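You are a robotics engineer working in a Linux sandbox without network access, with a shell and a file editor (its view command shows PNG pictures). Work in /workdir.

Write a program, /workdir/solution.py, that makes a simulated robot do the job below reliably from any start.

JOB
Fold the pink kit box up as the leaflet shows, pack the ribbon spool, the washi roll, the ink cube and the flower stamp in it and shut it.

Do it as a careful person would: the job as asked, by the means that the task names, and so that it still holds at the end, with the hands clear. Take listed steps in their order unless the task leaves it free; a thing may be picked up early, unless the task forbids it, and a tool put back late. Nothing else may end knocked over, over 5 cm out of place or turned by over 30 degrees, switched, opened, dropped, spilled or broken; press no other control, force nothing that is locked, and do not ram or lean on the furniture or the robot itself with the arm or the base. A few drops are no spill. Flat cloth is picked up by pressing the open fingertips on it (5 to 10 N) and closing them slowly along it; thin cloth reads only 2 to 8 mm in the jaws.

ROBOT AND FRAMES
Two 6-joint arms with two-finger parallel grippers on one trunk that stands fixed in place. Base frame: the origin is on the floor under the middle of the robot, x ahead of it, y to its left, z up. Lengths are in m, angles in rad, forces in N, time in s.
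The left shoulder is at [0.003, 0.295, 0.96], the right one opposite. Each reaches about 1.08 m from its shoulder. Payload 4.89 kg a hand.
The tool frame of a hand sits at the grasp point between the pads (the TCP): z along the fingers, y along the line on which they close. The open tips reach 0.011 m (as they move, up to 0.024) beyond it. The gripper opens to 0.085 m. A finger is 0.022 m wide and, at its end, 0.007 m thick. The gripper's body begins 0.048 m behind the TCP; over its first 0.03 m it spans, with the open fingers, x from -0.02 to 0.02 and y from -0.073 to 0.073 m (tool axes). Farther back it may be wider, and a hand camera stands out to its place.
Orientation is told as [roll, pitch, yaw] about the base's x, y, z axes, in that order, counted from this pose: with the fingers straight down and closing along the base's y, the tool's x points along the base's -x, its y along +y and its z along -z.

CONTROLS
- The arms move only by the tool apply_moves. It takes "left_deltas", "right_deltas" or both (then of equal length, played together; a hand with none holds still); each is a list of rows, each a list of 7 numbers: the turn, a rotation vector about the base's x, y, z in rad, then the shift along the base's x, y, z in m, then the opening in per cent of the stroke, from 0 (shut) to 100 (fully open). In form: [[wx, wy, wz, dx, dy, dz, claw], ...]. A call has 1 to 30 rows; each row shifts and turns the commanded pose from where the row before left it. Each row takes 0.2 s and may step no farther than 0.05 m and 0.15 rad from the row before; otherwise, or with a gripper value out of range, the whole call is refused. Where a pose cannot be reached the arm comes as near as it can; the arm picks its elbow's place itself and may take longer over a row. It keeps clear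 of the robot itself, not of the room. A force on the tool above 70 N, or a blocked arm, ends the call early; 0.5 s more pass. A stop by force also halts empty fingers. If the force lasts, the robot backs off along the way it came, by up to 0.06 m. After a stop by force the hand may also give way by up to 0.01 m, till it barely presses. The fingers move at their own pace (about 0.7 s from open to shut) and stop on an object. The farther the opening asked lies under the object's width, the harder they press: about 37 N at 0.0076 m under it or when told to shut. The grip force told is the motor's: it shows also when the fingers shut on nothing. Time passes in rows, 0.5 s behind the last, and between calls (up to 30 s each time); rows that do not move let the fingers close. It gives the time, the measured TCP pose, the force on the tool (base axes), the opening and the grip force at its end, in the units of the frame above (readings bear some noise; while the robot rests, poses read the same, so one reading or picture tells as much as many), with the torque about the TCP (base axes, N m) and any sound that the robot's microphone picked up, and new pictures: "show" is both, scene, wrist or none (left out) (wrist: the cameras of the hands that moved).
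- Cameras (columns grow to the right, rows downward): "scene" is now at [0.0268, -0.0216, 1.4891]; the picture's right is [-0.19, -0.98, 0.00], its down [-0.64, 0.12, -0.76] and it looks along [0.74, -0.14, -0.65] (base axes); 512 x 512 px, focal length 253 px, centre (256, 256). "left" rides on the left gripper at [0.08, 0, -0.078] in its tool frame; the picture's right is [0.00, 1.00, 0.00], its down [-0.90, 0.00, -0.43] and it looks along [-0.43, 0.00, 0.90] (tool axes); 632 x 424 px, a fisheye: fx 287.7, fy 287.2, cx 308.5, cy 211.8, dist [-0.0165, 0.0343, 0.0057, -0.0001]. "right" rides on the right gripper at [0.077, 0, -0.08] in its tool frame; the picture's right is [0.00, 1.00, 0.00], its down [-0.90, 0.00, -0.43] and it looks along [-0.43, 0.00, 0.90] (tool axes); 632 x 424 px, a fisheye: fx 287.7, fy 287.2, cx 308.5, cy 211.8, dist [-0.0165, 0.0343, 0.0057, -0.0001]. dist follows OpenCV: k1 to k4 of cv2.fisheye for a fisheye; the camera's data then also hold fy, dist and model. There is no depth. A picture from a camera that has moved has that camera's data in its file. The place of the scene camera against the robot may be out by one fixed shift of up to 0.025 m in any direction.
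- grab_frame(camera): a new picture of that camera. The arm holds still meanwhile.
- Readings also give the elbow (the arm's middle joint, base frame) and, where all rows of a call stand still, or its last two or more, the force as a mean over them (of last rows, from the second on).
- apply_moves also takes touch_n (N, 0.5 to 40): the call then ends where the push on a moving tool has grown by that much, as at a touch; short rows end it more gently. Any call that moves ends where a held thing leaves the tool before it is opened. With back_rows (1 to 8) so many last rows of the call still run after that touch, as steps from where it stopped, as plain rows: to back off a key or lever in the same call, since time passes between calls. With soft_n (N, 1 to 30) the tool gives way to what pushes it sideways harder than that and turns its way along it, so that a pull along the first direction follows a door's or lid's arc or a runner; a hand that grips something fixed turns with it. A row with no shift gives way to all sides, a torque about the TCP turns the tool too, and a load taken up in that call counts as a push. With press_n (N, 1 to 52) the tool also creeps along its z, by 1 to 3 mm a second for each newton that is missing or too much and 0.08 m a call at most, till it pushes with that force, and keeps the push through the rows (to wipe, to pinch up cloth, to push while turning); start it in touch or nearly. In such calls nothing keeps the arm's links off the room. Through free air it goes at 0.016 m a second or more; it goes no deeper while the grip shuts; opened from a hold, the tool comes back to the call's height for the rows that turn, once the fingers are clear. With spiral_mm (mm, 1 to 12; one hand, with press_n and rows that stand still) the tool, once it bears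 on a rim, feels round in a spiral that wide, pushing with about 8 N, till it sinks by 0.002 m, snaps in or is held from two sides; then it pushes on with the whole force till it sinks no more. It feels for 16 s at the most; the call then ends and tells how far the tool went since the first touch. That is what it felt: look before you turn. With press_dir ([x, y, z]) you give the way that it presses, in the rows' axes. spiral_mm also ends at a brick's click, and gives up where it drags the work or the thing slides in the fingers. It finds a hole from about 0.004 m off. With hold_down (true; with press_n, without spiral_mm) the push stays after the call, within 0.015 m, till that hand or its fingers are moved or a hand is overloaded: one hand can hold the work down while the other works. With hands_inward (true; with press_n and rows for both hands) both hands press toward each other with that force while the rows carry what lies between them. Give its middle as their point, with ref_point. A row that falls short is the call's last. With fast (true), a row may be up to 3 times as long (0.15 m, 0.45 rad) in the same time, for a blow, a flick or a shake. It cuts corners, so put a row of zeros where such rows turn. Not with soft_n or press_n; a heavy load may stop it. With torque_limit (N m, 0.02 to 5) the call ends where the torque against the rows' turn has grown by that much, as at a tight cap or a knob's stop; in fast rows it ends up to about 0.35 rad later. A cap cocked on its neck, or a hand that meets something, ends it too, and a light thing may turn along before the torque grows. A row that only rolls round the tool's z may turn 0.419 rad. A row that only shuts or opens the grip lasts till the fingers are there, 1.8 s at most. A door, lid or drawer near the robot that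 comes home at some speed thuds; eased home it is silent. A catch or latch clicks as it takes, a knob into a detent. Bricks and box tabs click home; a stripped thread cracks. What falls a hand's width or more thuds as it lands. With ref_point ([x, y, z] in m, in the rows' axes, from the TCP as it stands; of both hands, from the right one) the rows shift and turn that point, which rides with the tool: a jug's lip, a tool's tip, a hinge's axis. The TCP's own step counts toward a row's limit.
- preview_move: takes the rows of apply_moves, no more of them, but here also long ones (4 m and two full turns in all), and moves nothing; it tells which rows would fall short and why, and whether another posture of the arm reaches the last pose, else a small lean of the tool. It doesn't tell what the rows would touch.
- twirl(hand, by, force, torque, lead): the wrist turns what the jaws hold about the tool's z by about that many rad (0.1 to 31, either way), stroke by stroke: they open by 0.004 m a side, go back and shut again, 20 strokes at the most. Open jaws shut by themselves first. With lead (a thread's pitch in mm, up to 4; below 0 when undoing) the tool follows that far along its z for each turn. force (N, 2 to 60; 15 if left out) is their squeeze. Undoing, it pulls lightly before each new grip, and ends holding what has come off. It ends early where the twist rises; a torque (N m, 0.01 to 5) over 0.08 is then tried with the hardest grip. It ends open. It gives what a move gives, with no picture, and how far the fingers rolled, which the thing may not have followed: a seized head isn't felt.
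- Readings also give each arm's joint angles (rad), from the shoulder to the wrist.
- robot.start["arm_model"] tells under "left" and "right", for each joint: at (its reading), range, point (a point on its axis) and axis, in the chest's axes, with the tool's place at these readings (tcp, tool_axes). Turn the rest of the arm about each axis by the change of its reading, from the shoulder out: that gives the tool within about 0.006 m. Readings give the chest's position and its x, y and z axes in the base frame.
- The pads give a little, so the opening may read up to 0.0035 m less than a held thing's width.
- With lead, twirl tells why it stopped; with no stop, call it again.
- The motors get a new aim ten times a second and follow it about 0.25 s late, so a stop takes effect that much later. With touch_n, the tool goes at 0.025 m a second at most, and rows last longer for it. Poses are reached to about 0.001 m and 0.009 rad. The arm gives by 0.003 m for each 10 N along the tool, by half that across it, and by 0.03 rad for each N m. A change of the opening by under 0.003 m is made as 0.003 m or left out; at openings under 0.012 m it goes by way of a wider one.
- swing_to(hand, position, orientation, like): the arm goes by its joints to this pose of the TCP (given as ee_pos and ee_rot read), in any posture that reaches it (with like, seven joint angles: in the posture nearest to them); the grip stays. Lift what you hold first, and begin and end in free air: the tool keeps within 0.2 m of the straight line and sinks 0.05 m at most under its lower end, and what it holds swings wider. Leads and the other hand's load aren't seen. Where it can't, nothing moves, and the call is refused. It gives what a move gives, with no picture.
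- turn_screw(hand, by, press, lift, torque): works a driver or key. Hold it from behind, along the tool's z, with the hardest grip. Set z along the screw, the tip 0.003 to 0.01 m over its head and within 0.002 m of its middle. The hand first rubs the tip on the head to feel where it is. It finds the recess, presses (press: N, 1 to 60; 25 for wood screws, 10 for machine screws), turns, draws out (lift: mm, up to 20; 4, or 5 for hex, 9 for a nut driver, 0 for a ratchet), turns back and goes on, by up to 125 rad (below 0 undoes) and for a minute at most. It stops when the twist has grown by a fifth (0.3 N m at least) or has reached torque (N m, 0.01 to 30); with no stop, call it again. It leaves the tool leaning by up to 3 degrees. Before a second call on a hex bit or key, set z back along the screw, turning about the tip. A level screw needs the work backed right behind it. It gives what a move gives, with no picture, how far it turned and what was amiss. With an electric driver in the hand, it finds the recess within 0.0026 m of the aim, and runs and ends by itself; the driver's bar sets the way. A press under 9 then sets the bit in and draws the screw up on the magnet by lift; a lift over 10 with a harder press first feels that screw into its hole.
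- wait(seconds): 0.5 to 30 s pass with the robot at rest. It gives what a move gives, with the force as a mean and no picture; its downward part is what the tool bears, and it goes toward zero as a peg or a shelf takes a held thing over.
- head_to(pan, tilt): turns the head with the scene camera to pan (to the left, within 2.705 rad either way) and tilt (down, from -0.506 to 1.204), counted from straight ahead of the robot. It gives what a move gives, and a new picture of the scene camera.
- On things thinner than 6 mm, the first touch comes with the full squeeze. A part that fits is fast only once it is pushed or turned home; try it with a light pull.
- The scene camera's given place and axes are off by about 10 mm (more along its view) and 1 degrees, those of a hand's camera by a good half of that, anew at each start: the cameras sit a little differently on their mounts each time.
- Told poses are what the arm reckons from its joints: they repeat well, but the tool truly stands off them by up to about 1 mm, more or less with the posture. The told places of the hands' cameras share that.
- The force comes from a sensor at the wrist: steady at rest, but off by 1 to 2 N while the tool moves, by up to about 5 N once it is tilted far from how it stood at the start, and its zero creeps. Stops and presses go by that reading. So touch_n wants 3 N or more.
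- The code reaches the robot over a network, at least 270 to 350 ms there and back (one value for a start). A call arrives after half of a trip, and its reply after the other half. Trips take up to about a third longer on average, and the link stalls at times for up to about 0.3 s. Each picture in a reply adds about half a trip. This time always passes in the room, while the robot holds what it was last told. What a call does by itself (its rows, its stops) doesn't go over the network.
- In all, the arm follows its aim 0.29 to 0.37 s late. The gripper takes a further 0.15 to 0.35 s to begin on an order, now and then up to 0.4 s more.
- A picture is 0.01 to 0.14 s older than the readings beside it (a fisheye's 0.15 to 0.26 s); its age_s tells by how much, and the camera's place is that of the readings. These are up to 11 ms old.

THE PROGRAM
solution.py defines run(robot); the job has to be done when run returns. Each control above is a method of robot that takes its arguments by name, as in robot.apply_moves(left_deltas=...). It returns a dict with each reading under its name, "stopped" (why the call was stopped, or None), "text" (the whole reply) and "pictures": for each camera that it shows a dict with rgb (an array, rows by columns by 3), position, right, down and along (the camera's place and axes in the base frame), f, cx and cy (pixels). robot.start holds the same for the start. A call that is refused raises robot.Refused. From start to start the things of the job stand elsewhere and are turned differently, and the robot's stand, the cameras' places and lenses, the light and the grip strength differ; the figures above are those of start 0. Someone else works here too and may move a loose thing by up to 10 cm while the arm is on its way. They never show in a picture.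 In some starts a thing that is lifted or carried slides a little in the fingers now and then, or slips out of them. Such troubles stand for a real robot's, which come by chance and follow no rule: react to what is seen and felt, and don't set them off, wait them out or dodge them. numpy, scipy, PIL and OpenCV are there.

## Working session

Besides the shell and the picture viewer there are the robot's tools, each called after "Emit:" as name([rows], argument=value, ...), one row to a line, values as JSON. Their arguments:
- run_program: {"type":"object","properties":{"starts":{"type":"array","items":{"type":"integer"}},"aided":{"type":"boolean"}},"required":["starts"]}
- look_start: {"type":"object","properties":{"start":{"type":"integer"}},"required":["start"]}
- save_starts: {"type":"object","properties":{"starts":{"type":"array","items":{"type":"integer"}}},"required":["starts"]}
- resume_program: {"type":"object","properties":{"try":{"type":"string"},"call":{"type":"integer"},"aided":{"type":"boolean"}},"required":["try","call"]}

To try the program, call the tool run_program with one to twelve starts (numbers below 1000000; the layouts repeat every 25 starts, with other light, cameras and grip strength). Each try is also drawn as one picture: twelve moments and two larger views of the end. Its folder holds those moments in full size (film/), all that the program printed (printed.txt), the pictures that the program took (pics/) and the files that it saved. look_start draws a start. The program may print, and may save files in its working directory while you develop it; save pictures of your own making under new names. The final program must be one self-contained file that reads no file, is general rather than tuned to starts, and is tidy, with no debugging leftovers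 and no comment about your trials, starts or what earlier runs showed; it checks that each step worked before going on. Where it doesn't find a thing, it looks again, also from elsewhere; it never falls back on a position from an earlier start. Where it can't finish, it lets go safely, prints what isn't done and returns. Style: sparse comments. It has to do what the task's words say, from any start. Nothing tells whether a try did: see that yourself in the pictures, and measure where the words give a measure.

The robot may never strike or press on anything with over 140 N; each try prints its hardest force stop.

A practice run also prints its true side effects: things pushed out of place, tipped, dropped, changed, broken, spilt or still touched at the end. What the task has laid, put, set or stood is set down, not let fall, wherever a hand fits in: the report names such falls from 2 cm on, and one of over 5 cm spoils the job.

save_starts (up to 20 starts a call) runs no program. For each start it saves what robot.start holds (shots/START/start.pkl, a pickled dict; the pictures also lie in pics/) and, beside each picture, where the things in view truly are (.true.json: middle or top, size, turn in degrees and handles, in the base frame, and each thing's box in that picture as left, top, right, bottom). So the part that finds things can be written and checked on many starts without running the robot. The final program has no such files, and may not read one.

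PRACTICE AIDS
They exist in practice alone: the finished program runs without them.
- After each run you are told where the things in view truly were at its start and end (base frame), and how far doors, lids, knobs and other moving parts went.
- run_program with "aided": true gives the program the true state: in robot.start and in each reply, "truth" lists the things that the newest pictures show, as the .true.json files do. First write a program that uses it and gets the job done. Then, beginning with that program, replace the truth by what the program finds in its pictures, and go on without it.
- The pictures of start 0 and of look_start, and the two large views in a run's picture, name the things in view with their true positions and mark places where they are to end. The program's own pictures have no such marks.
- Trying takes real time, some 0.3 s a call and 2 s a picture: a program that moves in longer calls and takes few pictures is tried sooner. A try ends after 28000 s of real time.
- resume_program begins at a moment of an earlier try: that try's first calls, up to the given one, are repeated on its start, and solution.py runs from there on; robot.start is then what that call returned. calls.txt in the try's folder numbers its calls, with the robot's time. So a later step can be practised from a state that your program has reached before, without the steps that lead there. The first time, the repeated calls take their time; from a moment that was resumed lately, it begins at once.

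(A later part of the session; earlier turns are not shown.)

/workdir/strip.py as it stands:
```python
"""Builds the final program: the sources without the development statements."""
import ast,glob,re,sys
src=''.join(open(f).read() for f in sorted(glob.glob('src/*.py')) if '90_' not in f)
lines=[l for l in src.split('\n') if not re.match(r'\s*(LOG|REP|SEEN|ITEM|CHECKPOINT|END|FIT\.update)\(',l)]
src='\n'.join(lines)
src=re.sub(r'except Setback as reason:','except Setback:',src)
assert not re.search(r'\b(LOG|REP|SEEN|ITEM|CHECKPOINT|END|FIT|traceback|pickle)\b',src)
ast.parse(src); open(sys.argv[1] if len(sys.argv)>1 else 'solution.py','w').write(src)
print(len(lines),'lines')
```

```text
truly, at the start (base frame, m): pink kit box middle [0.833, -0.022, 0.741], turned 35.0 degrees; ribbon spool middle [0.873, -0.342, 0.754], turned -129.0 degrees; pink kit box inside top [0.832, -0.021, 0.743], turned 35.0 degrees; washi roll middle [0.823, -0.399, 0.752], turned -129.0 degrees; ink cube middle [0.809, -0.285, 0.754], turned -134.0 degrees; flower stamp middle [0.76, -0.34, 0.754], turned -134.0 degrees; pink kit box left lid wing middle [0.652, 0.07, 0.741], turned to 0.0 degrees (shut 90.0, open 0.0); pink kit box left back ear middle [0.695, -0.009, 0.741], turned to 0.0 degrees (shut 90.0, open 0.0); pink kit box lid flap middle [0.685, 0.188, 0.741], turned to 0.0 degrees (shut 90.0, open 0.0); pink kit box lid middle [0.731, 0.122, 0.741], turned to -0.0 degrees (shut 90.0, open 0.0); pink kit box back wall middle [0.781, 0.052, 0.741], turned to -0.0 degrees (shut 90.0, open 0.0); pink kit box left side middle [0.747, -0.083, 0.741], turned to -0.0 degrees (shut 90.0, open 0.0); door middle [0.05, -0.622, 0.999], turned to 0.0 degrees (shut 0.0, open 100.0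); pink kit box right lid wing middle [0.807, 0.179, 0.741], turned to 0.0 degrees (shut 90.0, open 0.0)
truly, at the end (base frame, m): pink kit box inside top [0.739, 0.005, 0.743], turned -14.0 degrees; pink kit box wall top middle [0.723, -0.058, 0.79], turned to 89.6 degrees (shut 90.0, open 0.0); pink kit box left lid wing middle [0.665, 0.026, 0.772], turned to 90.5 degrees (shut 90.0, open 0.0); pink kit box left side middle [0.659, 0.023, 0.766], turned to 89.7 degrees (shut 90.0, open 0.0); pink kit box front wall middle [0.723, -0.061, 0.766], turned to 89.4 degrees (shut 90.0, open 0.0); pink kit box inner wall middle [0.724, -0.054, 0.766], turned to 89.6 degrees (shut 90.0, open 0.0); pink kit box lid flap middle [0.725, -0.05, 0.772], turned to 87.6 degrees (shut 90.0, open 0.0); goods tray middle [0.816, -0.342, 0.746], turned -132.0 degrees; pink kit box back wall middle [0.755, 0.07, 0.766], turned to 87.3 degrees (shut 90.0, open 0.0); pink kit box lid middle [0.74, 0.011, 0.79], turned to 91.9 degrees (shut 90.0, open 0.0)
truly, parts that move: pink kit box left lid wing turns from 90 (shut) to 0 (open) degrees: 0 at the start, 0 to 153.3 on the way, 90.5 at the end; pink kit box left back ear turns from 90 (shut) to 0 (open) degrees: 0 at the start, -8.5 to 147.3 on the way, 89.4 at the end; pink kit box lid flap turns from 90 (shut) to 0 (open) degrees: 0 at the start, 0 to 131.9 on the way, 87.6 at the end; pink kit box lid turns from 90 (shut) to 0 (open) degrees: -0 at the start, -0.2 to 92.3 on the way, 91.9 at the end; pink kit box back wall turns from 90 (shut) to 0 (open) degrees: -0 at the start, -0.4 to 90.5 on the way, 87.3 at the end; pink kit box left side turns from 90 (shut) to 0 (open) degrees: -0 at the start, -0 to 138.6 on the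 way, 89.7 at the end; door turns from 0 (shut) to 100 (open) degrees: 0 at the start, 0 to 0 on the way, 0 at the end; pink kit box right lid wing turns from 90 (shut) to 0 (open) degrees: 0 at the start, 0 to 150 on the way, 88.4 at the end

start 619: the program ran to its end; ended at 948 s after 335 calls; force stops 0; side effects: none; picture: runs/042_start619/film.png
truly, at the start (base frame, m): pink kit box middle [0.769, 0.025, 0.741], turned -27.0 degrees; ribbon spool middle [0.847, -0.28, 0.754], turned -20.0 degrees; pink kit box inside top [0.77, 0.026, 0.743], turned -27.0 degrees; washi roll middle [0.917, -0.309, 0.752], turned -20.0 degrees; ink cube middle [0.814, -0.359, 0.754], turned -25.0 degrees; flower stamp middle [0.883, -0.388, 0.754], turned -25.0 degrees; pink kit box left front ear middle [0.633, -0.009, 0.741], turned to -0.0 degrees (shut 90.0, open 0.0); pink kit box left side middle [0.675, 0.073, 0.741], turned to -0.0 degrees (shut 90.0, open 0.0); pink kit box left back ear middle [0.717, 0.153, 0.741], turned to 0.0 degrees (shut 90.0, open 0.0); pink kit box front wall middle [0.727, -0.056, 0.741], turned to -0.0 degrees (shut 90.0, open 0.0); pink kit box wall top middle [0.714, -0.08, 0.741], turned to -0.0 degrees (shut 90.0, open 0.0); pink kit box inner wall middle [0.702, -0.104, 0.741], turned to -0.0 degrees (shut 90.0, open 0.0); pink kit box back wall middle [0.811, 0.105, 0.741], turned to -0.0 degrees (shut 90.0, open 0.0); pink kit box left lid wing middle [0.767, 0.227, 0.741], turned to 0.0 degrees (shut 90.0, open 0.0); pink kit box right front ear middle [0.82, -0.106, 0.741], turned to -0.0 degrees (shut 90.0, open 0.0); pink kit box right side middle [0.863, -0.024, 0.741], turned to -0.0 degrees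 (shut 90.0, open 0.0)
truly, at the end (base frame, m): pink kit box inside top [0.723, -0.018, 0.743], turned 1.0 degrees; pink kit box wall top middle [0.724, -0.083, 0.79], turned to 90.2 degrees (shut 90.0, open 0.0); pink kit box front wall middle [0.724, -0.087, 0.766], turned to 89.4 degrees (shut 90.0, open 0.0); pink kit box left side middle [0.641, -0.021, 0.766], turned to 89.6 degrees (shut 90.0, open 0.0); pink kit box left lid wing middle [0.647, -0.017, 0.772], turned to 91.7 degrees (shut 90.0, open 0.0); pink kit box inner wall middle [0.724, -0.08, 0.766], turned to 88.9 degrees (shut 90.0, open 0.0); pink kit box lid flap middle [0.724, -0.075, 0.77], turned to 87.1 degrees (shut 90.0, open 0.0); pink kit box back wall middle [0.722, 0.048, 0.766], turned to 87.3 degrees (shut 90.0, open 0.0); pink kit box lid middle [0.723, -0.013, 0.79], turned to 92.5 degrees (shut 90.0, open 0.0); goods tray middle [0.866, -0.334, 0.746], turned -22.0 degrees
truly, parts that move: pink kit box left front ear turns from 90 (shut) to 0 (open) degrees: -0 at the start, -13 to 148.2 on the way, 89.6 at the end; pink kit box left side turns from 90 (shut) to 0 (open) degrees: -0 at the start, -0 to 140.8 on the way, 89.6 at the end; pink kit box left back ear turns from 90 (shut) to 0 (open) degrees: 0 at the start, -13 to 147.2 on the way, 89.4 at the end; pink kit box front wall turns from 90 (shut) to 0 (open) degrees: -0 at the start, -1 to 91.3 on the way, 89.4 at the end; pink kit box wall top turns from 90 (shut) to 0 (open) degrees: -0 at the start, -0.7 to 98.9 on the way, 90.2 at the end; pink kit box inner wall turns from 90 (shut) to 0 (open) degrees: -0 at the start, -0 to 109.3 on the way, 88.9 at the end; pink kit box back wall turns from 90 (shut) to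 0 (open) degrees: -0 at the start, -3.6 to 90.5 on the way, 87.3 at the end; pink kit box left lid wing turns from 90 (shut) to 0 (open) degrees: 0 at the start, 0 to 155.3 on the way, 91.7 at the end

start 620: the program ran to its end; ended at 875 s after 295 calls; force stops 0; side effects: none; picture: runs/042_start620/film.png
truly, at the start (base frame, m): pink kit box middle [0.817, -0.006, 0.741], turned -15.0 degrees; ribbon spool middle [0.902, -0.388, 0.754], turned -133.0 degrees; pink kit box inside top [0.817, -0.004, 0.743], turned -15.0 degrees; washi roll middle [0.847, -0.441, 0.752], turned -133.0 degrees; ink cube middle [0.842, -0.326, 0.754], turned -139.0 degrees; flower stamp middle [0.789, -0.377, 0.754], turned -139.0 degrees; pink kit box left side middle [0.715, 0.022, 0.741], turned to -0.0 degrees (shut 90.0, open 0.0); pink kit box left front ear middle [0.691, -0.067, 0.741], turned to -0.0 degrees (shut 90.0, open 0.0); pink kit box left back ear middle [0.739, 0.109, 0.741], turned to 0.0 degrees (shut 90.0, open 0.0); pink kit box front wall middle [0.793, -0.094, 0.741], turned to -0.0 degrees (shut 90.0, open 0.0); pink kit box wall top middle [0.786, -0.12, 0.741], turned to -0.0 degrees (shut 90.0, open 0.0); pink kit box left lid wing middle [0.773, 0.192, 0.741], turned to 0.0 degrees (shut 90.0, open 0.0); pink kit box inner wall middle [0.778, -0.146, 0.741], turned to 0.0 degrees (shut 90.0, open 0.0); pink kit box back wall middle [0.841, 0.082, 0.741], turned to -0.0 degrees (shut 90.0, open 0.0); goods tray middle [0.845, -0.383, 0.746], turned -136.0 degrees; pink kit box lid middle [0.863, 0.164, 0.741], turned to -0.0 degrees (shut 90.0, open 0.0)
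truly, at the end (base frame, m): pink kit box inside top [0.74, -0.008, 0.743], turned -13.0 degrees; pink kit box wall top middle [0.725, -0.071, 0.79], turned to 89.1 degrees (shut 90.0, open 0.0); pink kit box front wall middle [0.724, -0.074, 0.766], turned to 89.4 degrees (shut 90.0, open 0.0); pink kit box left lid wing middle [0.666, 0.013, 0.772], turned to 91.1 degrees (shut 90.0, open 0.0); pink kit box inner wall middle [0.726, -0.067, 0.766], turned to 90.1 degrees (shut 90.0, open 0.0); pink kit box left side middle [0.66, 0.01, 0.766], turned to 89.6 degrees (shut 90.0, open 0.0); pink kit box lid flap middle [0.727, -0.063, 0.77], turned to 87.1 degrees (shut 90.0, open 0.0); pink kit box back wall middle [0.755, 0.057, 0.766], turned to 87.3 degrees (shut 90.0, open 0.0); pink kit box lid middle [0.741, -0.002, 0.79], turned to 92.5 degrees (shut 90.0, open 0.0); goods tray middle [0.845, -0.383, 0.746], turned -136.0 degrees
truly, parts that move: pink kit box left side turns from 90 (shut) to 0 (open) degrees: -0 at the start, -0 to 138.6 on the way, 89.6 at the end; pink kit box left front ear turns from 90 (shut) to 0 (open) degrees: -0 at the start, -8.4 to 148.3 on the way, 89.6 at the end; pink kit box left back ear turns from 90 (shut) to 0 (open) degrees: 0 at the start, -8.4 to 148 on the way, 89.4 at the end; pink kit box front wall turns from 90 (shut) to 0 (open) degrees: -0 at the start, -2.8 to 91.5 on the way, 89.4 at the end; pink kit box wall top turns from 90 (shut) to 0 (open) degrees: -0 at the start, -0.3 to 98.9 on the way, 89.1 at the end; pink kit box left lid wing turns from 90 (shut) to 0 (open) degrees: 0 at the start, 0 to 154.4 on the way, 91.1 at the end; pink kit box inner wall turns from 90 (shut) to 0 (open) degrees: 0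 at the start, 0 to 109.6 on the way, 90.1 at the end; pink kit box back wall turns from 90 (shut) to 0 (open) degrees: -0 at the start, -0.1 to 90.5 on the way, 87.3 at the end

start 621: the program ran to its end; ended at 872 s after 304 calls; force stops 0; side effects: none; picture: runs/042_start621/film.png
truly, at the start (base frame, m): pink kit box middle [0.757, -0.007, 0.741], turned -60.0 degrees; ribbon spool middle [0.802, -0.352, 0.754], turned -159.0 degrees; pink kit box inside top [0.759, -0.006, 0.743], turned -60.0 degrees; washi roll middle [0.73, -0.377, 0.752], turned -159.0 degrees; ink cube middle [0.774, -0.271, 0.754], turned -164.0 degrees; flower stamp middle [0.704, -0.295, 0.754], turned -164.0 degrees; pink kit box left front ear middle [0.625, 0.039, 0.741], turned to -0.0 degrees (shut 90.0, open 0.0); pink kit box left side middle [0.705, 0.085, 0.741], turned to -0.0 degrees (shut 90.0, open 0.0); pink kit box front wall middle [0.678, -0.052, 0.741], turned to -0.0 degrees (shut 90.0, open 0.0); pink kit box wall top middle [0.655, -0.065, 0.741], turned to -0.0 degrees (shut 90.0, open 0.0); pink kit box inner wall middle [0.631, -0.079, 0.741], turned to -0.0 degrees (shut 90.0, open 0.0); pink kit box left back ear middle [0.783, 0.129, 0.741], turned to 0.0 degrees (shut 90.0, open 0.0); pink kit box back wall middle [0.836, 0.038, 0.741], turned to -0.0 degrees (shut 90.0, open 0.0); pink kit box right front ear middle [0.729, -0.144, 0.741], turned to -0.0 degrees (shut 90.0, open 0.0); pink kit box right side middle [0.809, -0.099, 0.741], turned to -0.0 degrees (shut 90.0, open 0.0); pink kit box left lid wing middle [0.866, 0.164, 0.741], turned to 0.0 degrees (shut 90.0, open 0.0)
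truly, at the end (base frame, m): pink kit box inside top [0.668, -0.009, 0.743], turned -26.0 degrees; pink kit box wall top middle [0.639, -0.068, 0.79], turned to 89.9 degrees (shut 90.0, open 0.0); pink kit box front wall middle [0.638, -0.071, 0.766], turned to 89.4 degrees (shut 90.0, open 0.0); pink kit box left lid wing middle [0.599, 0.026, 0.772], turned to 90.3 degrees (shut 90.0, open 0.0); pink kit box inner wall middle [0.641, -0.065, 0.766], turned to 89.2 degrees (shut 90.0, open 0.0); pink kit box lid flap middle [0.643, -0.061, 0.771], turned to 87.4 degrees (shut 90.0, open 0.0); pink kit box left side middle [0.593, 0.024, 0.766], turned to 89.9 degrees (shut 90.0, open 0.0); goods tray middle [0.752, -0.324, 0.746], turned -161.0 degrees; pink kit box back wall middle [0.696, 0.05, 0.766], turned to 87.3 degrees (shut 90.0, open 0.0); pink kit box lid middle [0.67, -0.004, 0.79], turned to 92.2 degrees (shut 90.0, open 0.0); pink kit box right side middle [0.74, -0.046, 0.766], turned to 89.5 degrees (shut 90.0, open 0.0)
truly, parts that move: pink kit box left front ear turns from 90 (shut) to 0 (open) degrees: -0 at the start, -8.3 to 151.7 on the way, 89.6 at the end; pink kit box left side turns from 90 (shut) to 0 (open) degrees: -0 at the start, -0 to 138.5 on the way, 89.9 at the end; pink kit box front wall turns from 90 (shut) to 0 (open) degrees: -0 at the start, -4.7 to 91.5 on the way, 89.4 at the end; pink kit box wall top turns from 90 (shut) to 0 (open) degrees: -0 at the start, -0.6 to 98.5 on the way, 89.9 at the end; pink kit box inner wall turns from 90 (shut) to 0 (open) degrees: -0 at the start, -0 to 109.2 on the way, 89.2 at the end; pink kit box left back ear turns from 90 (shut) to 0 (open) degrees: 0 at the start, -8.3 to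 148.8 on the way, 89.4 at the end; pink kit box back wall turns from 90 (shut) to 0 (open) degrees: -0 at the start, -6.1 to 90.5 on the way, 87.3 at the end; pink kit box right front ear turns from 90 (shut) to 0 (open) degrees: -0 at the start, -10 to 147.9 on the way, 89.6 at the end

start 622: the program ran to its end; ended at 873 s after 303 calls; force stops 0; side effects: none; picture: runs/042_start622/film.png
truly, at the start (base frame, m): pink kit box middle [0.804, 0.008, 0.741], turned 36.0 degrees; ribbon spool middle [0.868, -0.304, 0.754], turned -51.0 degrees; pink kit box inside top [0.803, 0.01, 0.743], turned 36.0 degrees; washi roll middle [0.913, -0.364, 0.752], turned -51.0 degrees; ink cube middle [0.799, -0.355, 0.754], turned -56.0 degrees; flower stamp middle [0.843, -0.415, 0.754], turned -56.0 degrees; pink kit box left lid wing middle [0.621, 0.097, 0.741], turned to 0.0 degrees (shut 90.0, open 0.0); pink kit box lid flap middle [0.651, 0.216, 0.741], turned to 0.0 degrees (shut 90.0, open 0.0); pink kit box left back ear middle [0.665, 0.019, 0.741], turned to 0.0 degrees (shut 90.0, open 0.0); pink kit box lid middle [0.699, 0.15, 0.741], turned to -0.0 degrees (shut 90.0, open 0.0); pink kit box back wall middle [0.75, 0.082, 0.741], turned to -0.0 degrees (shut 90.0, open 0.0); goods tray middle [0.856, -0.36, 0.746], turned -53.0 degrees; pink kit box left side middle [0.719, -0.054, 0.741], turned to -0.0 degrees (shut 90.0, open 0.0); pink kit box right lid wing middle [0.774, 0.209, 0.741], turned to 0.0 degrees (shut 90.0, open 0.0); pink kit box left front ear middle [0.773, -0.128, 0.741], turned to -0.0 degrees (shut 90.0, open 0.0); pink kit box right back ear middle [0.835, 0.144, 0.741], turned to 0.0 degrees (shut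 90.0, open 0.0)
truly, at the end (base frame, m): pink kit box inside top [0.69, 0.005, 0.743], turned -12.0 degrees; pink kit box wall top middle [0.677, -0.059, 0.79], turned to 89.2 degrees (shut 90.0, open 0.0); pink kit box left lid wing middle [0.616, 0.023, 0.772], turned to 92.3 degrees (shut 90.0, open 0.0); pink kit box front wall middle [0.676, -0.062, 0.766], turned to 89.4 degrees (shut 90.0, open 0.0); pink kit box left side middle [0.61, 0.02, 0.766], turned to 89.6 degrees (shut 90.0, open 0.0); pink kit box inner wall middle [0.678, -0.055, 0.766], turned to 89.9 degrees (shut 90.0, open 0.0); pink kit box lid flap middle [0.678, -0.05, 0.771], turned to 87.3 degrees (shut 90.0, open 0.0); pink kit box back wall middle [0.704, 0.07, 0.766], turned to 87.3 degrees (shut 90.0, open 0.0); pink kit box lid middle [0.691, 0.011, 0.79], turned to 92.3 degrees (shut 90.0, open 0.0); pink kit box right lid wing middle [0.766, -0.008, 0.772], turned to 91.1 degrees (shut 90.0, open 0.0); pink kit box right side middle [0.77, -0.013, 0.766], turned to 89.5 degrees (shut 90.0, open 0.0); goods tray middle [0.856, -0.36, 0.746], turned -53.0 degrees
truly, parts that move: pink kit box left lid wing turns from 90 (shut) to 0 (open) degrees: 0 at the start, 0 to 156.4 on the way, 92.3 at the end; pink kit box lid flap turns from 90 (shut) to 0 (open) degrees: 0 at the start, 0 to 133.1 on the way, 87.3 at the end; pink kit box left back ear turns from 90 (shut) to 0 (open) degrees: 0 at the start, -10.5 to 148.9 on the way, 89.4 at the end; pink kit box lid turns from 90 (shut) to 0 (open) degrees: -0 at the start, -0.2 to 92.6 on the way, 92.3 at the end; pink kit box back wall turns from 90 (shut) to 0 (open) degrees: -0 at the start, -1.2 to 90.5 on the way, 87.3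 at the end; pink kit box left side turns from 90 (shut) to 0 (open) degrees: -0 at the start, -0 to 139.6 on the way, 89.6 at the end; pink kit box right lid wing turns from 90 (shut) to 0 (open) degrees: 0 at the start, 0 to 154.5 on the way, 91.1 at the end; pink kit box left front ear turns from 90 (shut) to 0 (open) degrees: -0 at the start, -10.5 to 149.7 on the way, 89.6 at the end

start 623: the program ran to its end; ended at 922 s after 308 calls; force stops 0; side effects: none; picture: runs/042_start623/film.png
truly, at the start (base frame, m): pink kit box middle [0.84, -0.102, 0.741], turned 31.0 degrees; ribbon spool middle [0.777, -0.431, 0.754], turned -91.0 degrees; pink kit box inside top [0.839, -0.1, 0.743], turned 31.0 degrees; washi roll middle [0.772, -0.507, 0.752], turned -91.0 degrees; ink cube middle [0.691, -0.426, 0.754], turned -96.0 degrees; flower stamp middle [0.687, -0.5, 0.754], turned -96.0 degrees; pink kit box left lid wing middle [0.667, 0.003, 0.741], turned to 0.0 degrees (shut 90.0, open 0.0); pink kit box left back ear middle [0.703, -0.079, 0.741], turned to 0.0 degrees (shut 90.0, open 0.0); pink kit box lid middle [0.749, 0.049, 0.741], turned to -0.0 degrees (shut 90.0, open 0.0); pink kit box lid flap middle [0.708, 0.119, 0.741], turned to 0.0 degrees (shut 90.0, open 0.0); pink kit box left side middle [0.75, -0.156, 0.741], turned to -0.0 degrees (shut 90.0, open 0.0); pink kit box back wall middle [0.793, -0.024, 0.741], turned to -0.0 degrees (shut 90.0, open 0.0); pink kit box right lid wing middle [0.829, 0.1, 0.741], turned to 0.0 degrees (shut 90.0, open 0.0); pink kit box left front ear middle [0.797, -0.236, 0.741], turned to -0.0 degrees (shut 90.0, open 0.0); pink kit box right back ear middle [0.884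, 0.03, 0.741], turned to 0.0 degrees (shut 90.0, open 0.0); door middle [0.05, -0.672, 0.999], turned to 0.0 degrees (shut 0.0, open 100.0)
truly, at the end (base frame, m): pink kit box inside top [0.738, -0.012, 0.743], turned -13.0 degrees; pink kit box wall top middle [0.723, -0.076, 0.79], turned to 89.7 degrees (shut 90.0, open 0.0); goods tray middle [0.732, -0.467, 0.746], turned -93.0 degrees; pink kit box front wall middle [0.723, -0.079, 0.766], turned to 89.4 degrees (shut 90.0, open 0.0); pink kit box inner wall middle [0.724, -0.072, 0.766], turned to 89.4 degrees (shut 90.0, open 0.0); pink kit box lid flap middle [0.725, -0.067, 0.771], turned to 87.4 degrees (shut 90.0, open 0.0); pink kit box left lid wing middle [0.664, 0.008, 0.772], turned to 91.2 degrees (shut 90.0, open 0.0); pink kit box left side middle [0.659, 0.005, 0.766], turned to 89.9 degrees (shut 90.0, open 0.0); pink kit box back wall middle [0.754, 0.052, 0.766], turned to 87.3 degrees (shut 90.0, open 0.0); pink kit box lid middle [0.74, -0.007, 0.79], turned to 92.1 degrees (shut 90.0, open 0.0)
truly, parts that move: pink kit box left lid wing turns from 90 (shut) to 0 (open) degrees: 0 at the start, 0 to 154.2 on the way, 91.2 at the end; pink kit box left back ear turns from 90 (shut) to 0 (open) degrees: 0 at the start, -5.2 to 147.7 on the way, 89.4 at the end; pink kit box lid turns from 90 (shut) to 0 (open) degrees: -0 at the start, -0.2 to 92.1 on the way, 92.1 at the end; pink kit box lid flap turns from 90 (shut) to 0 (open) degrees: 0 at the start, 0 to 126.2 on the way, 87.4 at the end; pink kit box left side turns from 90 (shut) to 0 (open) degrees: -0 at the start, -0 to 137.1 on the way, 89.9 at the end; pink kit box back wall turns from 90 (shut) to 0 (open) degrees: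 -0 at the start, -6.3 to 90.5 on the way, 87.3 at the end; pink kit box right lid wing turns from 90 (shut) to 0 (open) degrees: 0 at the start, 0 to 148.7 on the way, 87.7 at the end; pink kit box left front ear turns from 90 (shut) to 0 (open) degrees: -0 at the start, -5.2 to 147.7 on the way, 89.6 at the end
```

```bash
cd /workdir; cp -r src old/src_042; grep -E "^haul|SETBACK|STOP|not seen|jam|thud" runs/042_*/log.txt | cut -c10-190; grep -h "^END" runs/042_*/log.txt; cat runs/042_*/printed.txt; cat ends.py; python3 ends.py 042
```

```text
start612/log.txt:haul 7 0.009 0.054 434 goals 1 trials 9 of 9 ('left', array([0.734, 0.003, 0.74 ]), 0, 8)
start612/log.txt:   #132 STOP stopped in row 3 (right hand): the held thing left the tool; the commanded pose is now the measured one
start612/log.txt:   #135 STOP stopped in row 3 (right hand): the held thing left the tool; the commanded pose is now the measured one
start613/log.txt:haul 1 0.024 0.024 740 goals 3 trials 10 of 10 ('left', array([0.724, 0.015, 0.739]), -155, -19)
start614/log.txt:haul 7 0.004 0.047 408 goals 1 trials 14 of 14 ('left', array([0.744, 0.056, 0.741]), -12, -17)
start614/log.txt:   #101 STOP stopped in row 7 (left hand): the held thing left the tool; the commanded pose is now the measured one
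start614/log.txt:SETBACK the ribbon spool did not stay in the fingers
start615/log.txt:haul 7 0.013 0.058 688 goals 1 trials 9 of 9 ('left', array([0.695, 0.003, 0.741]), -12, -119)
start615/log.txt:   #172 STOP stopped in row 3 (right hand): the held thing left the tool; the commanded pose is now the measured one
start616/log.txt:haul 1 0.093 0.093 923 goals 3 trials 4 of 4 ('left', array([ 0.675, -0.015,  0.739]), -12, -2)
start617/log.txt:haul 1 0.016 0.016 591 goals 1 trials 14 of 14 ('left', array([ 0.693, -0.012,  0.739]), -12, -29)
start617/log.txt:   #137 STOP stopped in row 3 (right hand): the held thing left the tool; the commanded pose is now the measured one
start617/log.txt:SETBACK a finger came down on the ribbon spool
start618/log.txt:haul 1 0.049 0.049 456 goals 1 trials 14 of 14 ('left', array([0.743, 0.011, 0.74 ]), -12, -48)
start618/log.txt:   #99 STOP stopped in row 8 (left hand): the held thing left the tool; the commanded pose is now the measured one
start619/log.txt:   #82 STOP stopped in row 7 (right hand): the held thing left the tool; the commanded pose is now the measured one
start619/log.txt:   #133 STOP stopped in row 3 (right hand): the held thing left the tool; the commanded pose is now the measured one
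start619/log.txt:SETBACK the box has been moved
start619/log.txt:haul 1 0.066 0.066 881 goals 1 trials 4 of 4 ('left', array([ 0.724, -0.012,  0.74 ]), 0, 30)
start619/log.txt:SETBACK the washi roll did not stay in the fingers
start619/log.txt:SETBACK the box has been moved
start620/log.txt:haul 1 0.073 0.073 595 goals 1 trials 14 of 14 ('left', array([ 0.746, -0.004,  0.74 ]), -12, 2)
start620/log.txt:   not seen ink cube 0.23
start621/log.txt:   #140 STOP stopped in row 3 (right hand): the held thing left the tool; the commanded pose is now the measured one
start621/log.txt:haul 7 -0.002 0.035 674 goals 1 trials 7 of 7 ('left', array([ 0.674, -0.004,  0.739]), -25, 38)
start622/log.txt:haul 1 0.031 0.031 693 goals 1 trials 10 of 10 ('left', array([0.693, 0.01 , 0.74 ]), -12, -51)
start622/log.txt:   #145 STOP stopped in row 3 (right hand): the held thing left the tool; the commanded pose is now the measured one
start623/log.txt:haul 1 0.047 0.047 712 goals 1 trials 14 of 14 ('left', array([ 0.744, -0.009,  0.741]), -12, -44)
start623/log.txt:SETBACK the box has been moved
start623/log.txt:SETBACK the box has been moved
END t841 calls 290 cpu 70 left 0 | 
END t932 calls 322 cpu 81 left 0 | 
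END t922 calls 323 cpu 74 left 0 | 
END t994 calls 331 cpu 72 left 0 | 
END t879 calls 305 cpu 73 left 0 | 
END t924 calls 313 cpu 80 left 0 | 
END t889 calls 301 cpu 71 left 0 | 
END t947 calls 335 cpu 73 left 0 | 
END t874 calls 295 cpu 67 left 0 | 
END t871 calls 304 cpu 74 left 0 | 
END t873 calls 303 cpu 73 left 0 | 
END t922 calls 308 cpu 69 left 0 | 
"""For each try of a run: the look after packing and the last look, cropped to the middle."""
import sys,glob,cv2,numpy as np
ims=[]
for d in sorted(glob.glob(f'runs/{sys.argv[1]}_*')):
    fs=sorted(f for f in glob.glob(d+'/pics/*.png') if 'scene' not in f)
    k=int(sys.argv[2]) if len(sys.argv)>2 else -4
    for f in (fs[k],fs[-1]):
        im=cv2.imread(f)[20:280,170:450].copy(); cv2.putText(im,d[-3:]+' '+f.split('/')[-1][:-4],(3,14),0,.45,(0,255,255),1); ims.append(im)
while len(ims)%6: ims.append(ims[0]*0)
cv2.imwrite('v.png',np.vstack([np.hstack(ims[i:i+6]) for i in range(0,len(ims),6)]))
```

View /workdir/v.png

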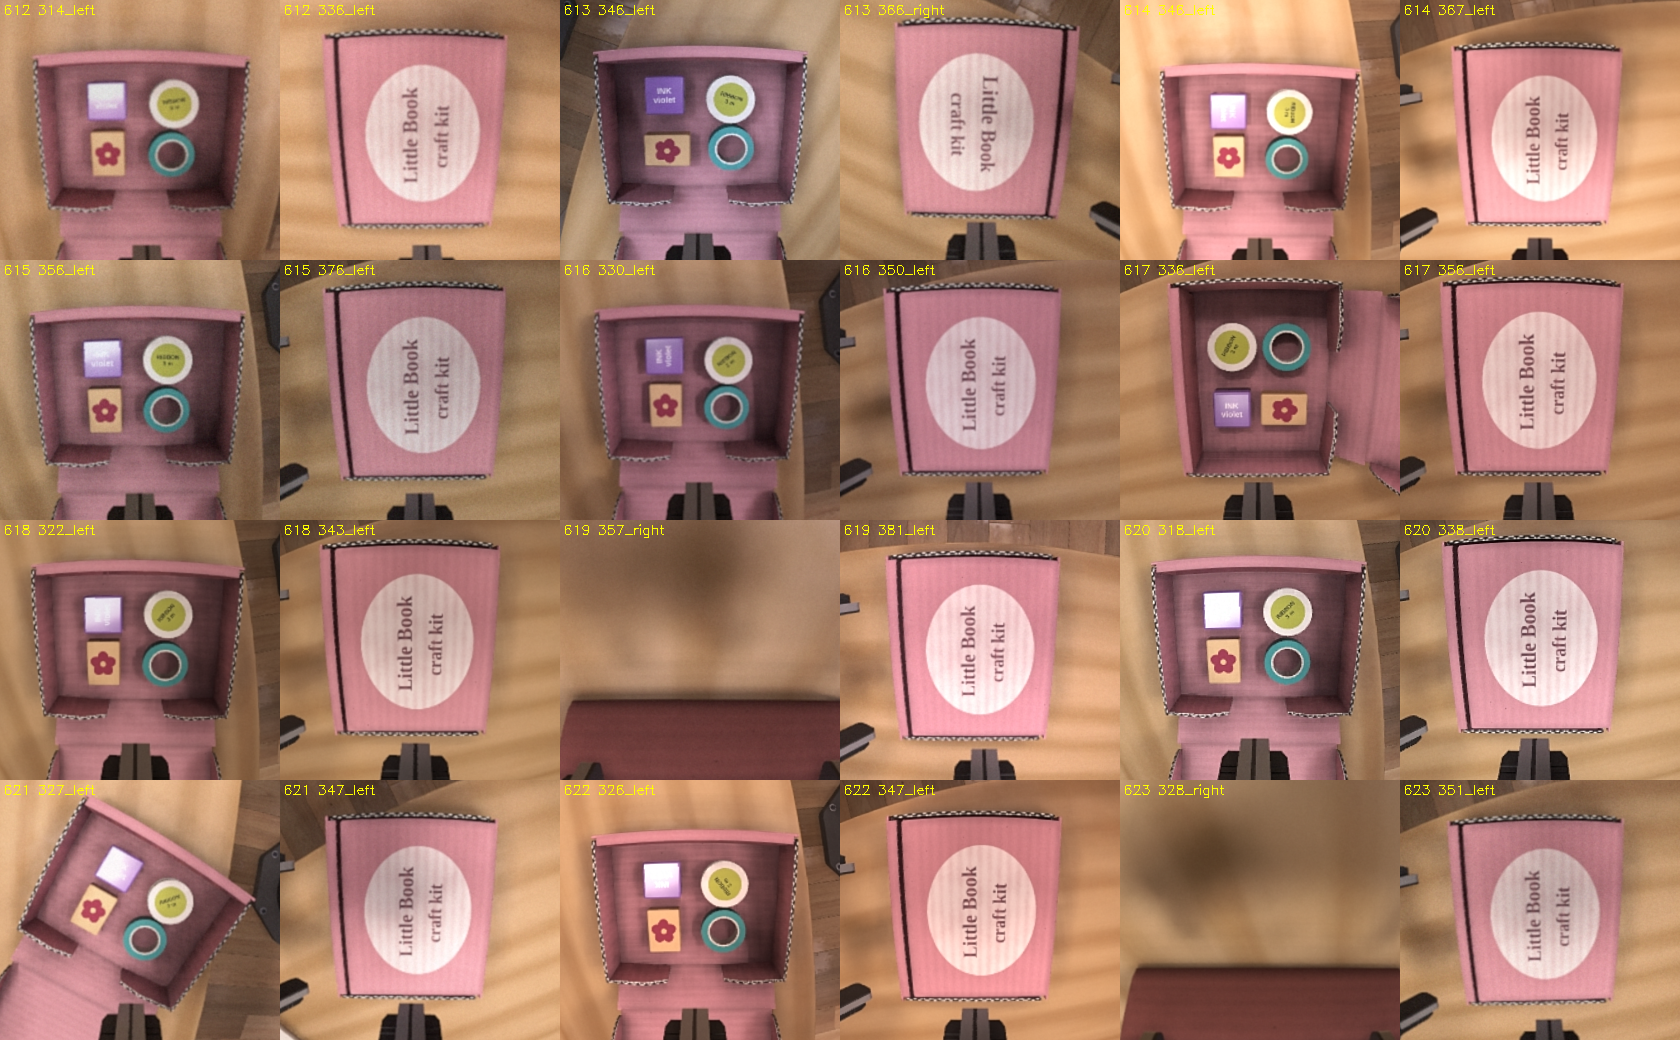

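```bash
cd /workdir; for s in 619 623; do grep -E "item|==" runs/042_start$s/log.txt | tail -7 | cut -c1-110; ls runs/042_start$s/pics/*.png | tail -9 | xargs -n1 basename | tr '\n' ' '; echo; done; python3 strip.py; awk 'length>120' solution.py; grep -nE "REP\(|LOG\(|SEEN\(|FIT|open\(|pickle|import " solution.py; cp solution.py old/solution_043.py
```

```text
   #294 item flowe 0.83 [ 153. -377.   24.] 
   #306 item ribbo 0.92 [-25. -21.  23.] 
   #306 item washi 0.88 [-26.  24.  19.] 
   #306 item ink c 0.46 [ 29. -26.  23.] 
   #306 item flowe 0.79 [30. 22. 23.] 
== t879 tuck the flap in and shut the lid left 0.015 ('fence', np.int64(0))
== t892 tuck the flap in and shut the lid left 0.015 ('fence', np.int64(0))
337_left.png 339_right.png 342_right.png 355_left.png 357_right.png 359_right.png 362_left.png 381_left.png 385_scene.png 
   #268 item flowe 0.77 [  60. -489.   24.] 
   #280 item ribbo 0.94 [-23. -21.  23.] 
   #280 item washi 0.93 [-25.  26.  19.] 
   #280 item ink c 0.55 [ 34. -21.  23.] 
   #280 item flowe 0.7 [33. 23. 23.] 
== t853 tuck the flap in and shut the lid left 0.015 ('fence', np.int64(0))
== t869 tuck the flap in and shut the lid left 0.015 ('fence', np.int64(0))
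309_left.png 311_right.png 313_right.png 326_left.png 328_right.png 330_right.png 333_left.png 351_left.png 356_scene.png 
1775 lines
1:import collections
2:import contextlib
3:import functools
4:import itertools
5:import math
6:import re
8:import cv2
9:import numpy as np
10:from scipy import ndimage
11:from scipy.optimize import least_squares
12:from scipy.spatial.distance import cdist
13:from scipy.spatial.transform import Rotation
```

Emit:
run_program(starts=[600,601,602,603,604,605,606,607,608,609,610,611])

```text
start 600: the program ran to its end; ended at 935 s after 322 calls; force stops 0; side effects: none; picture: runs/043_start600/film.png
truly, at the start (base frame, m): pink kit box middle [0.78, -0.091, 0.741], turned -40.0 degrees; ribbon spool middle [0.92, -0.47, 0.754], turned -133.0 degrees; pink kit box inside top [0.781, -0.09, 0.743], turned -40.0 degrees; washi roll middle [0.866, -0.523, 0.752], turned -133.0 degrees; ink cube middle [0.86, -0.409, 0.754], turned -138.0 degrees; flower stamp middle [0.807, -0.46, 0.754], turned -138.0 degrees; pink kit box left front ear middle [0.64, -0.095, 0.741], turned to -0.0 degrees (shut 90.0, open 0.0); pink kit box left side middle [0.698, -0.024, 0.741], turned to -0.0 degrees (shut 90.0, open 0.0); pink kit box left back ear middle [0.756, 0.045, 0.741], turned to 0.0 degrees (shut 90.0, open 0.0); pink kit box front wall middle [0.722, -0.161, 0.741], turned to -0.0 degrees (shut 90.0, open 0.0); pink kit box wall top middle [0.705, -0.182, 0.741], turned to -0.0 degrees (shut 90.0, open 0.0); pink kit box inner wall middle [0.687, -0.203, 0.741], turned to 0.0 degrees (shut 90.0, open 0.0); pink kit box left lid wing middle [0.821, 0.107, 0.741], turned to 0.0 degrees (shut 90.0, open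 0.0); pink kit box back wall middle [0.838, -0.021, 0.741], turned to -0.0 degrees (shut 90.0, open 0.0); pink kit box lid middle [0.892, 0.045, 0.741], turned to -0.0 degrees (shut 90.0, open 0.0)
truly, at the end (base frame, m): pink kit box inside top [0.74, -0.005, 0.743], turned -12.0 degrees; pink kit box wall top middle [0.726, -0.069, 0.79], turned to 89.7 degrees (shut 90.0, open 0.0); pink kit box left lid wing middle [0.665, 0.014, 0.772], turned to 91.4 degrees (shut 90.0, open 0.0); pink kit box front wall middle [0.725, -0.072, 0.766], turned to 89.4 degrees (shut 90.0, open 0.0); pink kit box left side middle [0.659, 0.011, 0.766], turned to 89.9 degrees (shut 90.0, open 0.0); pink kit box inner wall middle [0.727, -0.065, 0.766], turned to 89.4 degrees (shut 90.0, open 0.0); pink kit box lid flap middle [0.728, -0.06, 0.77], turned to 86.9 degrees (shut 90.0, open 0.0); pink kit box back wall middle [0.753, 0.06, 0.766], turned to 87.4 degrees (shut 90.0, open 0.0); pink kit box lid middle [0.741, 0.001, 0.789], turned to 92.7 degrees (shut 90.0, open 0.0)
truly, parts that move: pink kit box left front ear turns from 90 (shut) to 0 (open) degrees: -0 at the start, -13.4 to 148.8 on the way, 89.6 at the end; pink kit box left side turns from 90 (shut) to 0 (open) degrees: -0 at the start, -0 to 141 on the way, 89.9 at the end; pink kit box left back ear turns from 90 (shut) to 0 (open) degrees: 0 at the start, -13.4 to 146.6 on the way, 89.4 at the end; pink kit box front wall turns from 90 (shut) to 0 (open) degrees: -0 at the start, -1.6 to 93.9 on the way, 89.4 at the end; pink kit box wall top turns from 90 (shut) to 0 (open) degrees: -0 at the start, -0.5 to 98 on the way, 89.7 at the end; pink kit box inner wall turns from 90 (shut) to 0 (open) degrees: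 0 at the start, -1.6 to 109.6 on the way, 89.4 at the end; pink kit box left lid wing turns from 90 (shut) to 0 (open) degrees: 0 at the start, 0 to 156.2 on the way, 91.4 at the end; pink kit box back wall turns from 90 (shut) to 0 (open) degrees: -0 at the start, -0.4 to 90.5 on the way, 87.4 at the end

start 601: the program ran to its end; ended at 970 s after 345 calls; force stops 0; side effects: none; picture: runs/043_start601/film.png
truly, at the start (base frame, m): pink kit box middle [0.742, -0.148, 0.742], turned -82.0 degrees; ribbon spool middle [0.8, -0.561, 0.754], turned -162.0 degrees; pink kit box inside top [0.744, -0.148, 0.743], turned -82.0 degrees; washi roll middle [0.726, -0.581, 0.752], turned -162.0 degrees; ink cube middle [0.777, -0.478, 0.754], turned -167.0 degrees; flower stamp middle [0.706, -0.498, 0.754], turned -167.0 degrees; pink kit box left front ear middle [0.636, -0.056, 0.742], turned to -0.0 degrees (shut 90.0, open 0.0); pink kit box inner wall middle [0.598, -0.168, 0.742], turned to 0.0 degrees (shut 90.0, open 0.0); pink kit box wall top middle [0.625, -0.164, 0.742], turned to 0.0 degrees (shut 90.0, open 0.0); pink kit box front wall middle [0.652, -0.16, 0.742], turned to -0.0 degrees (shut 90.0, open 0.0); pink kit box left side middle [0.728, -0.043, 0.742], turned to 0.0 degrees (shut 90.0, open 0.0); pink kit box left back ear middle [0.817, -0.031, 0.741], turned to 0.0 degrees (shut 90.0, open 0.0); pink kit box right front ear middle [0.665, -0.265, 0.742], turned to -0.0 degrees (shut 90.0, open 0.0); goods tray middle [0.752, -0.53, 0.746], turned -165.0 degrees; pink kit box back wall middle [0.832, -0.136, 0.742], turned to 0.2 degrees (shut 90.0, open 0.0); pink kit box right side middle [0.756, -0.253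, 0.742], turned to -0.0 degrees (shut 90.0, open 0.0)
truly, at the end (base frame, m): pink kit box middle [0.696, 0.01, 0.741], turned -168.0 degrees; pink kit box right back ear middle [0.656, -0.063, 0.766], turned to 89.4 degrees (shut 90.0, open 0.0); pink kit box wall top middle [0.682, 0.072, 0.79], turned to 89.7 degrees (shut 90.0, open 0.0); pink kit box front wall middle [0.681, 0.076, 0.766], turned to 89.4 degrees (shut 90.0, open 0.0); pink kit box inner wall middle [0.683, 0.069, 0.766], turned to 89.5 degrees (shut 90.0, open 0.0); pink kit box lid flap middle [0.684, 0.064, 0.771], turned to 87.3 degrees (shut 90.0, open 0.0); pink kit box right lid wing middle [0.621, -0.01, 0.772], turned to 90.3 degrees (shut 90.0, open 0.0); pink kit box right side middle [0.616, -0.007, 0.766], turned to 89.5 degrees (shut 90.0, open 0.0); pink kit box back wall middle [0.71, -0.056, 0.766], turned to 87.3 degrees (shut 90.0, open 0.0); pink kit box lid middle [0.697, 0.003, 0.79], turned to 92.3 degrees (shut 90.0, open 0.0); pink kit box left back ear middle [0.762, -0.04, 0.766], turned to 89.4 degrees (shut 90.0, open 0.0); pink kit box left lid wing middle [0.772, 0.023, 0.772], turned to 90.0 degrees (shut 90.0, open 0.0); pink kit box left side middle [0.775, 0.028, 0.766], turned to 89.7 degrees (shut 90.0, open 0.0); goods tray middle [0.752, -0.529, 0.746], turned -165.0 degrees
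truly, parts that move: pink kit box left front ear turns from 90 (shut) to 0 (open) degrees: -0 at the start, -12.5 to 147.8 on the way, 89.6 at the end; pink kit box inner wall turns from 90 (shut) to 0 (open) degrees: 0 at the start, -1.6 to 108.7 on the way, 89.5 at the end; pink kit box wall top turns from 90 (shut) to 0 (open) degrees: 0 at the start, -0.4 to 97.2 on the way, 89.7 at the end; pink kit box front wall turns from 90 (shut) to 0 (open) degrees: -0 at the start, -6.7 to 94.4 on the way, 89.4 at the end; pink kit box left side turns from 90 (shut) to 0 (open) degrees: 0 at the start, 0 to 140.5 on the way, 89.7 at the end; pink kit box left back ear turns from 90 (shut) to 0 (open) degrees: 0 at the start, -12.5 to 148.3 on the way, 89.4 at the end; pink kit box right front ear turns from 90 (shut) to 0 (open) degrees: -0 at the start, -6.8 to 148.3 on the way, 89.6 at the end; pink kit box back wall turns from 90 (shut) to 0 (open) degrees: 0.2 at the start, -0.6 to 90.5 on the way, 87.3 at the end

start 602: the program ran to its end; ended at 892 s after 299 calls; force stops 0; side effects: none; picture: runs/043_start602/film.png
truly, at the start (base frame, m): pink kit box middle [0.82, -0.044, 0.741], turned 25.0 degrees; ribbon spool middle [0.836, -0.37, 0.754], turned -23.0 degrees; pink kit box inside top [0.819, -0.042, 0.743], turned 25.0 degrees; washi roll middle [0.905, -0.402, 0.752], turned -23.0 degrees; ink cube middle [0.799, -0.447, 0.754], turned -28.0 degrees; flower stamp middle [0.866, -0.479, 0.754], turned -28.0 degrees; pink kit box left lid wing middle [0.658, 0.078, 0.741], turned to 0.0 degrees (shut 90.0, open 0.0); pink kit box left back ear middle [0.686, -0.007, 0.741], turned to 0.0 degrees (shut 90.0, open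 0.0); pink kit box left side middle [0.724, -0.089, 0.741], turned to -0.0 degrees (shut 90.0, open 0.0); pink kit box lid middle [0.745, 0.116, 0.741], turned to -0.0 degrees (shut 90.0, open 0.0); pink kit box back wall middle [0.781, 0.039, 0.741], turned to -0.0 degrees (shut 90.0, open 0.0); pink kit box lid flap middle [0.71, 0.189, 0.741], turned to 0.0 degrees (shut 90.0, open 0.0); pink kit box left front ear middle [0.764, -0.172, 0.741], turned to -0.0 degrees (shut 90.0, open 0.0); door middle [0.05, -0.622, 0.999], turned to 0.0 degrees (shut 0.0, open 100.0)
truly, at the end (base frame, m): pink kit box inside top [0.741, -0.017, 0.743], turned -13.0 degrees; pink kit box wall top middle [0.726, -0.081, 0.79], turned to 89.9 degrees (shut 90.0, open 0.0); pink kit box front wall middle [0.726, -0.084, 0.766], turned to 89.4 degrees (shut 90.0, open 0.0); pink kit box lid flap middle [0.728, -0.073, 0.772], turned to 87.7 degrees (shut 90.0, open 0.0); pink kit box inner wall middle [0.727, -0.077, 0.766], turned to 89.3 degrees (shut 90.0, open 0.0); pink kit box left lid wing middle [0.666, 0.002, 0.773], turned to 89.9 degrees (shut 90.0, open 0.0); pink kit box left side middle [0.661, -0.001, 0.766], turned to 89.7 degrees (shut 90.0, open 0.0); pink kit box back wall middle [0.755, 0.047, 0.766], turned to 87.3 degrees (shut 90.0, open 0.0); pink kit box lid middle [0.742, -0.012, 0.79], turned to 91.8 degrees (shut 90.0, open 0.0); goods tray middle [0.851, -0.424, 0.746], turned -25.0 degrees
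truly, parts that move: pink kit box left lid wing turns from 90 (shut) to 0 (open) degrees: 0 at the start, 0 to 152.1 on the way, 89.9 at the end; pink kit box left back ear turns from 90 (shut) to 0 (open) degrees: 0 at the start, -10.5 to 146.2 on the way, 89.4 at the end; pink kit box left side turns from 90 (shut) to 0 (open) degrees: -0 at the start, -0 to 139.6 on the way, 89.7 at the end; pink kit box lid turns from 90 (shut) to 0 (open) degrees: -0 at the start, -0.2 to 92.3 on the way, 91.8 at the end; pink kit box back wall turns from 90 (shut) to 0 (open) degrees: -0 at the start, -0.5 to 90.5 on the way, 87.3 at the end; pink kit box lid flap turns from 90 (shut) to 0 (open) degrees: 0 at the start, 0 to 131.4 on the way, 87.7 at the end; pink kit box left front ear turns from 90 (shut) to 0 (open) degrees: -0 at the start, -10.5 to 150.5 on the way, 89.6 at the end; door turns from 0 (shut) to 100 (open) degrees: 0 at the start, 0 to 0 on the way, 0 at the end

start 603: the program ran to its end; ended at 913 s after 310 calls; force stops 0; side effects: none; picture: runs/043_start603/film.png
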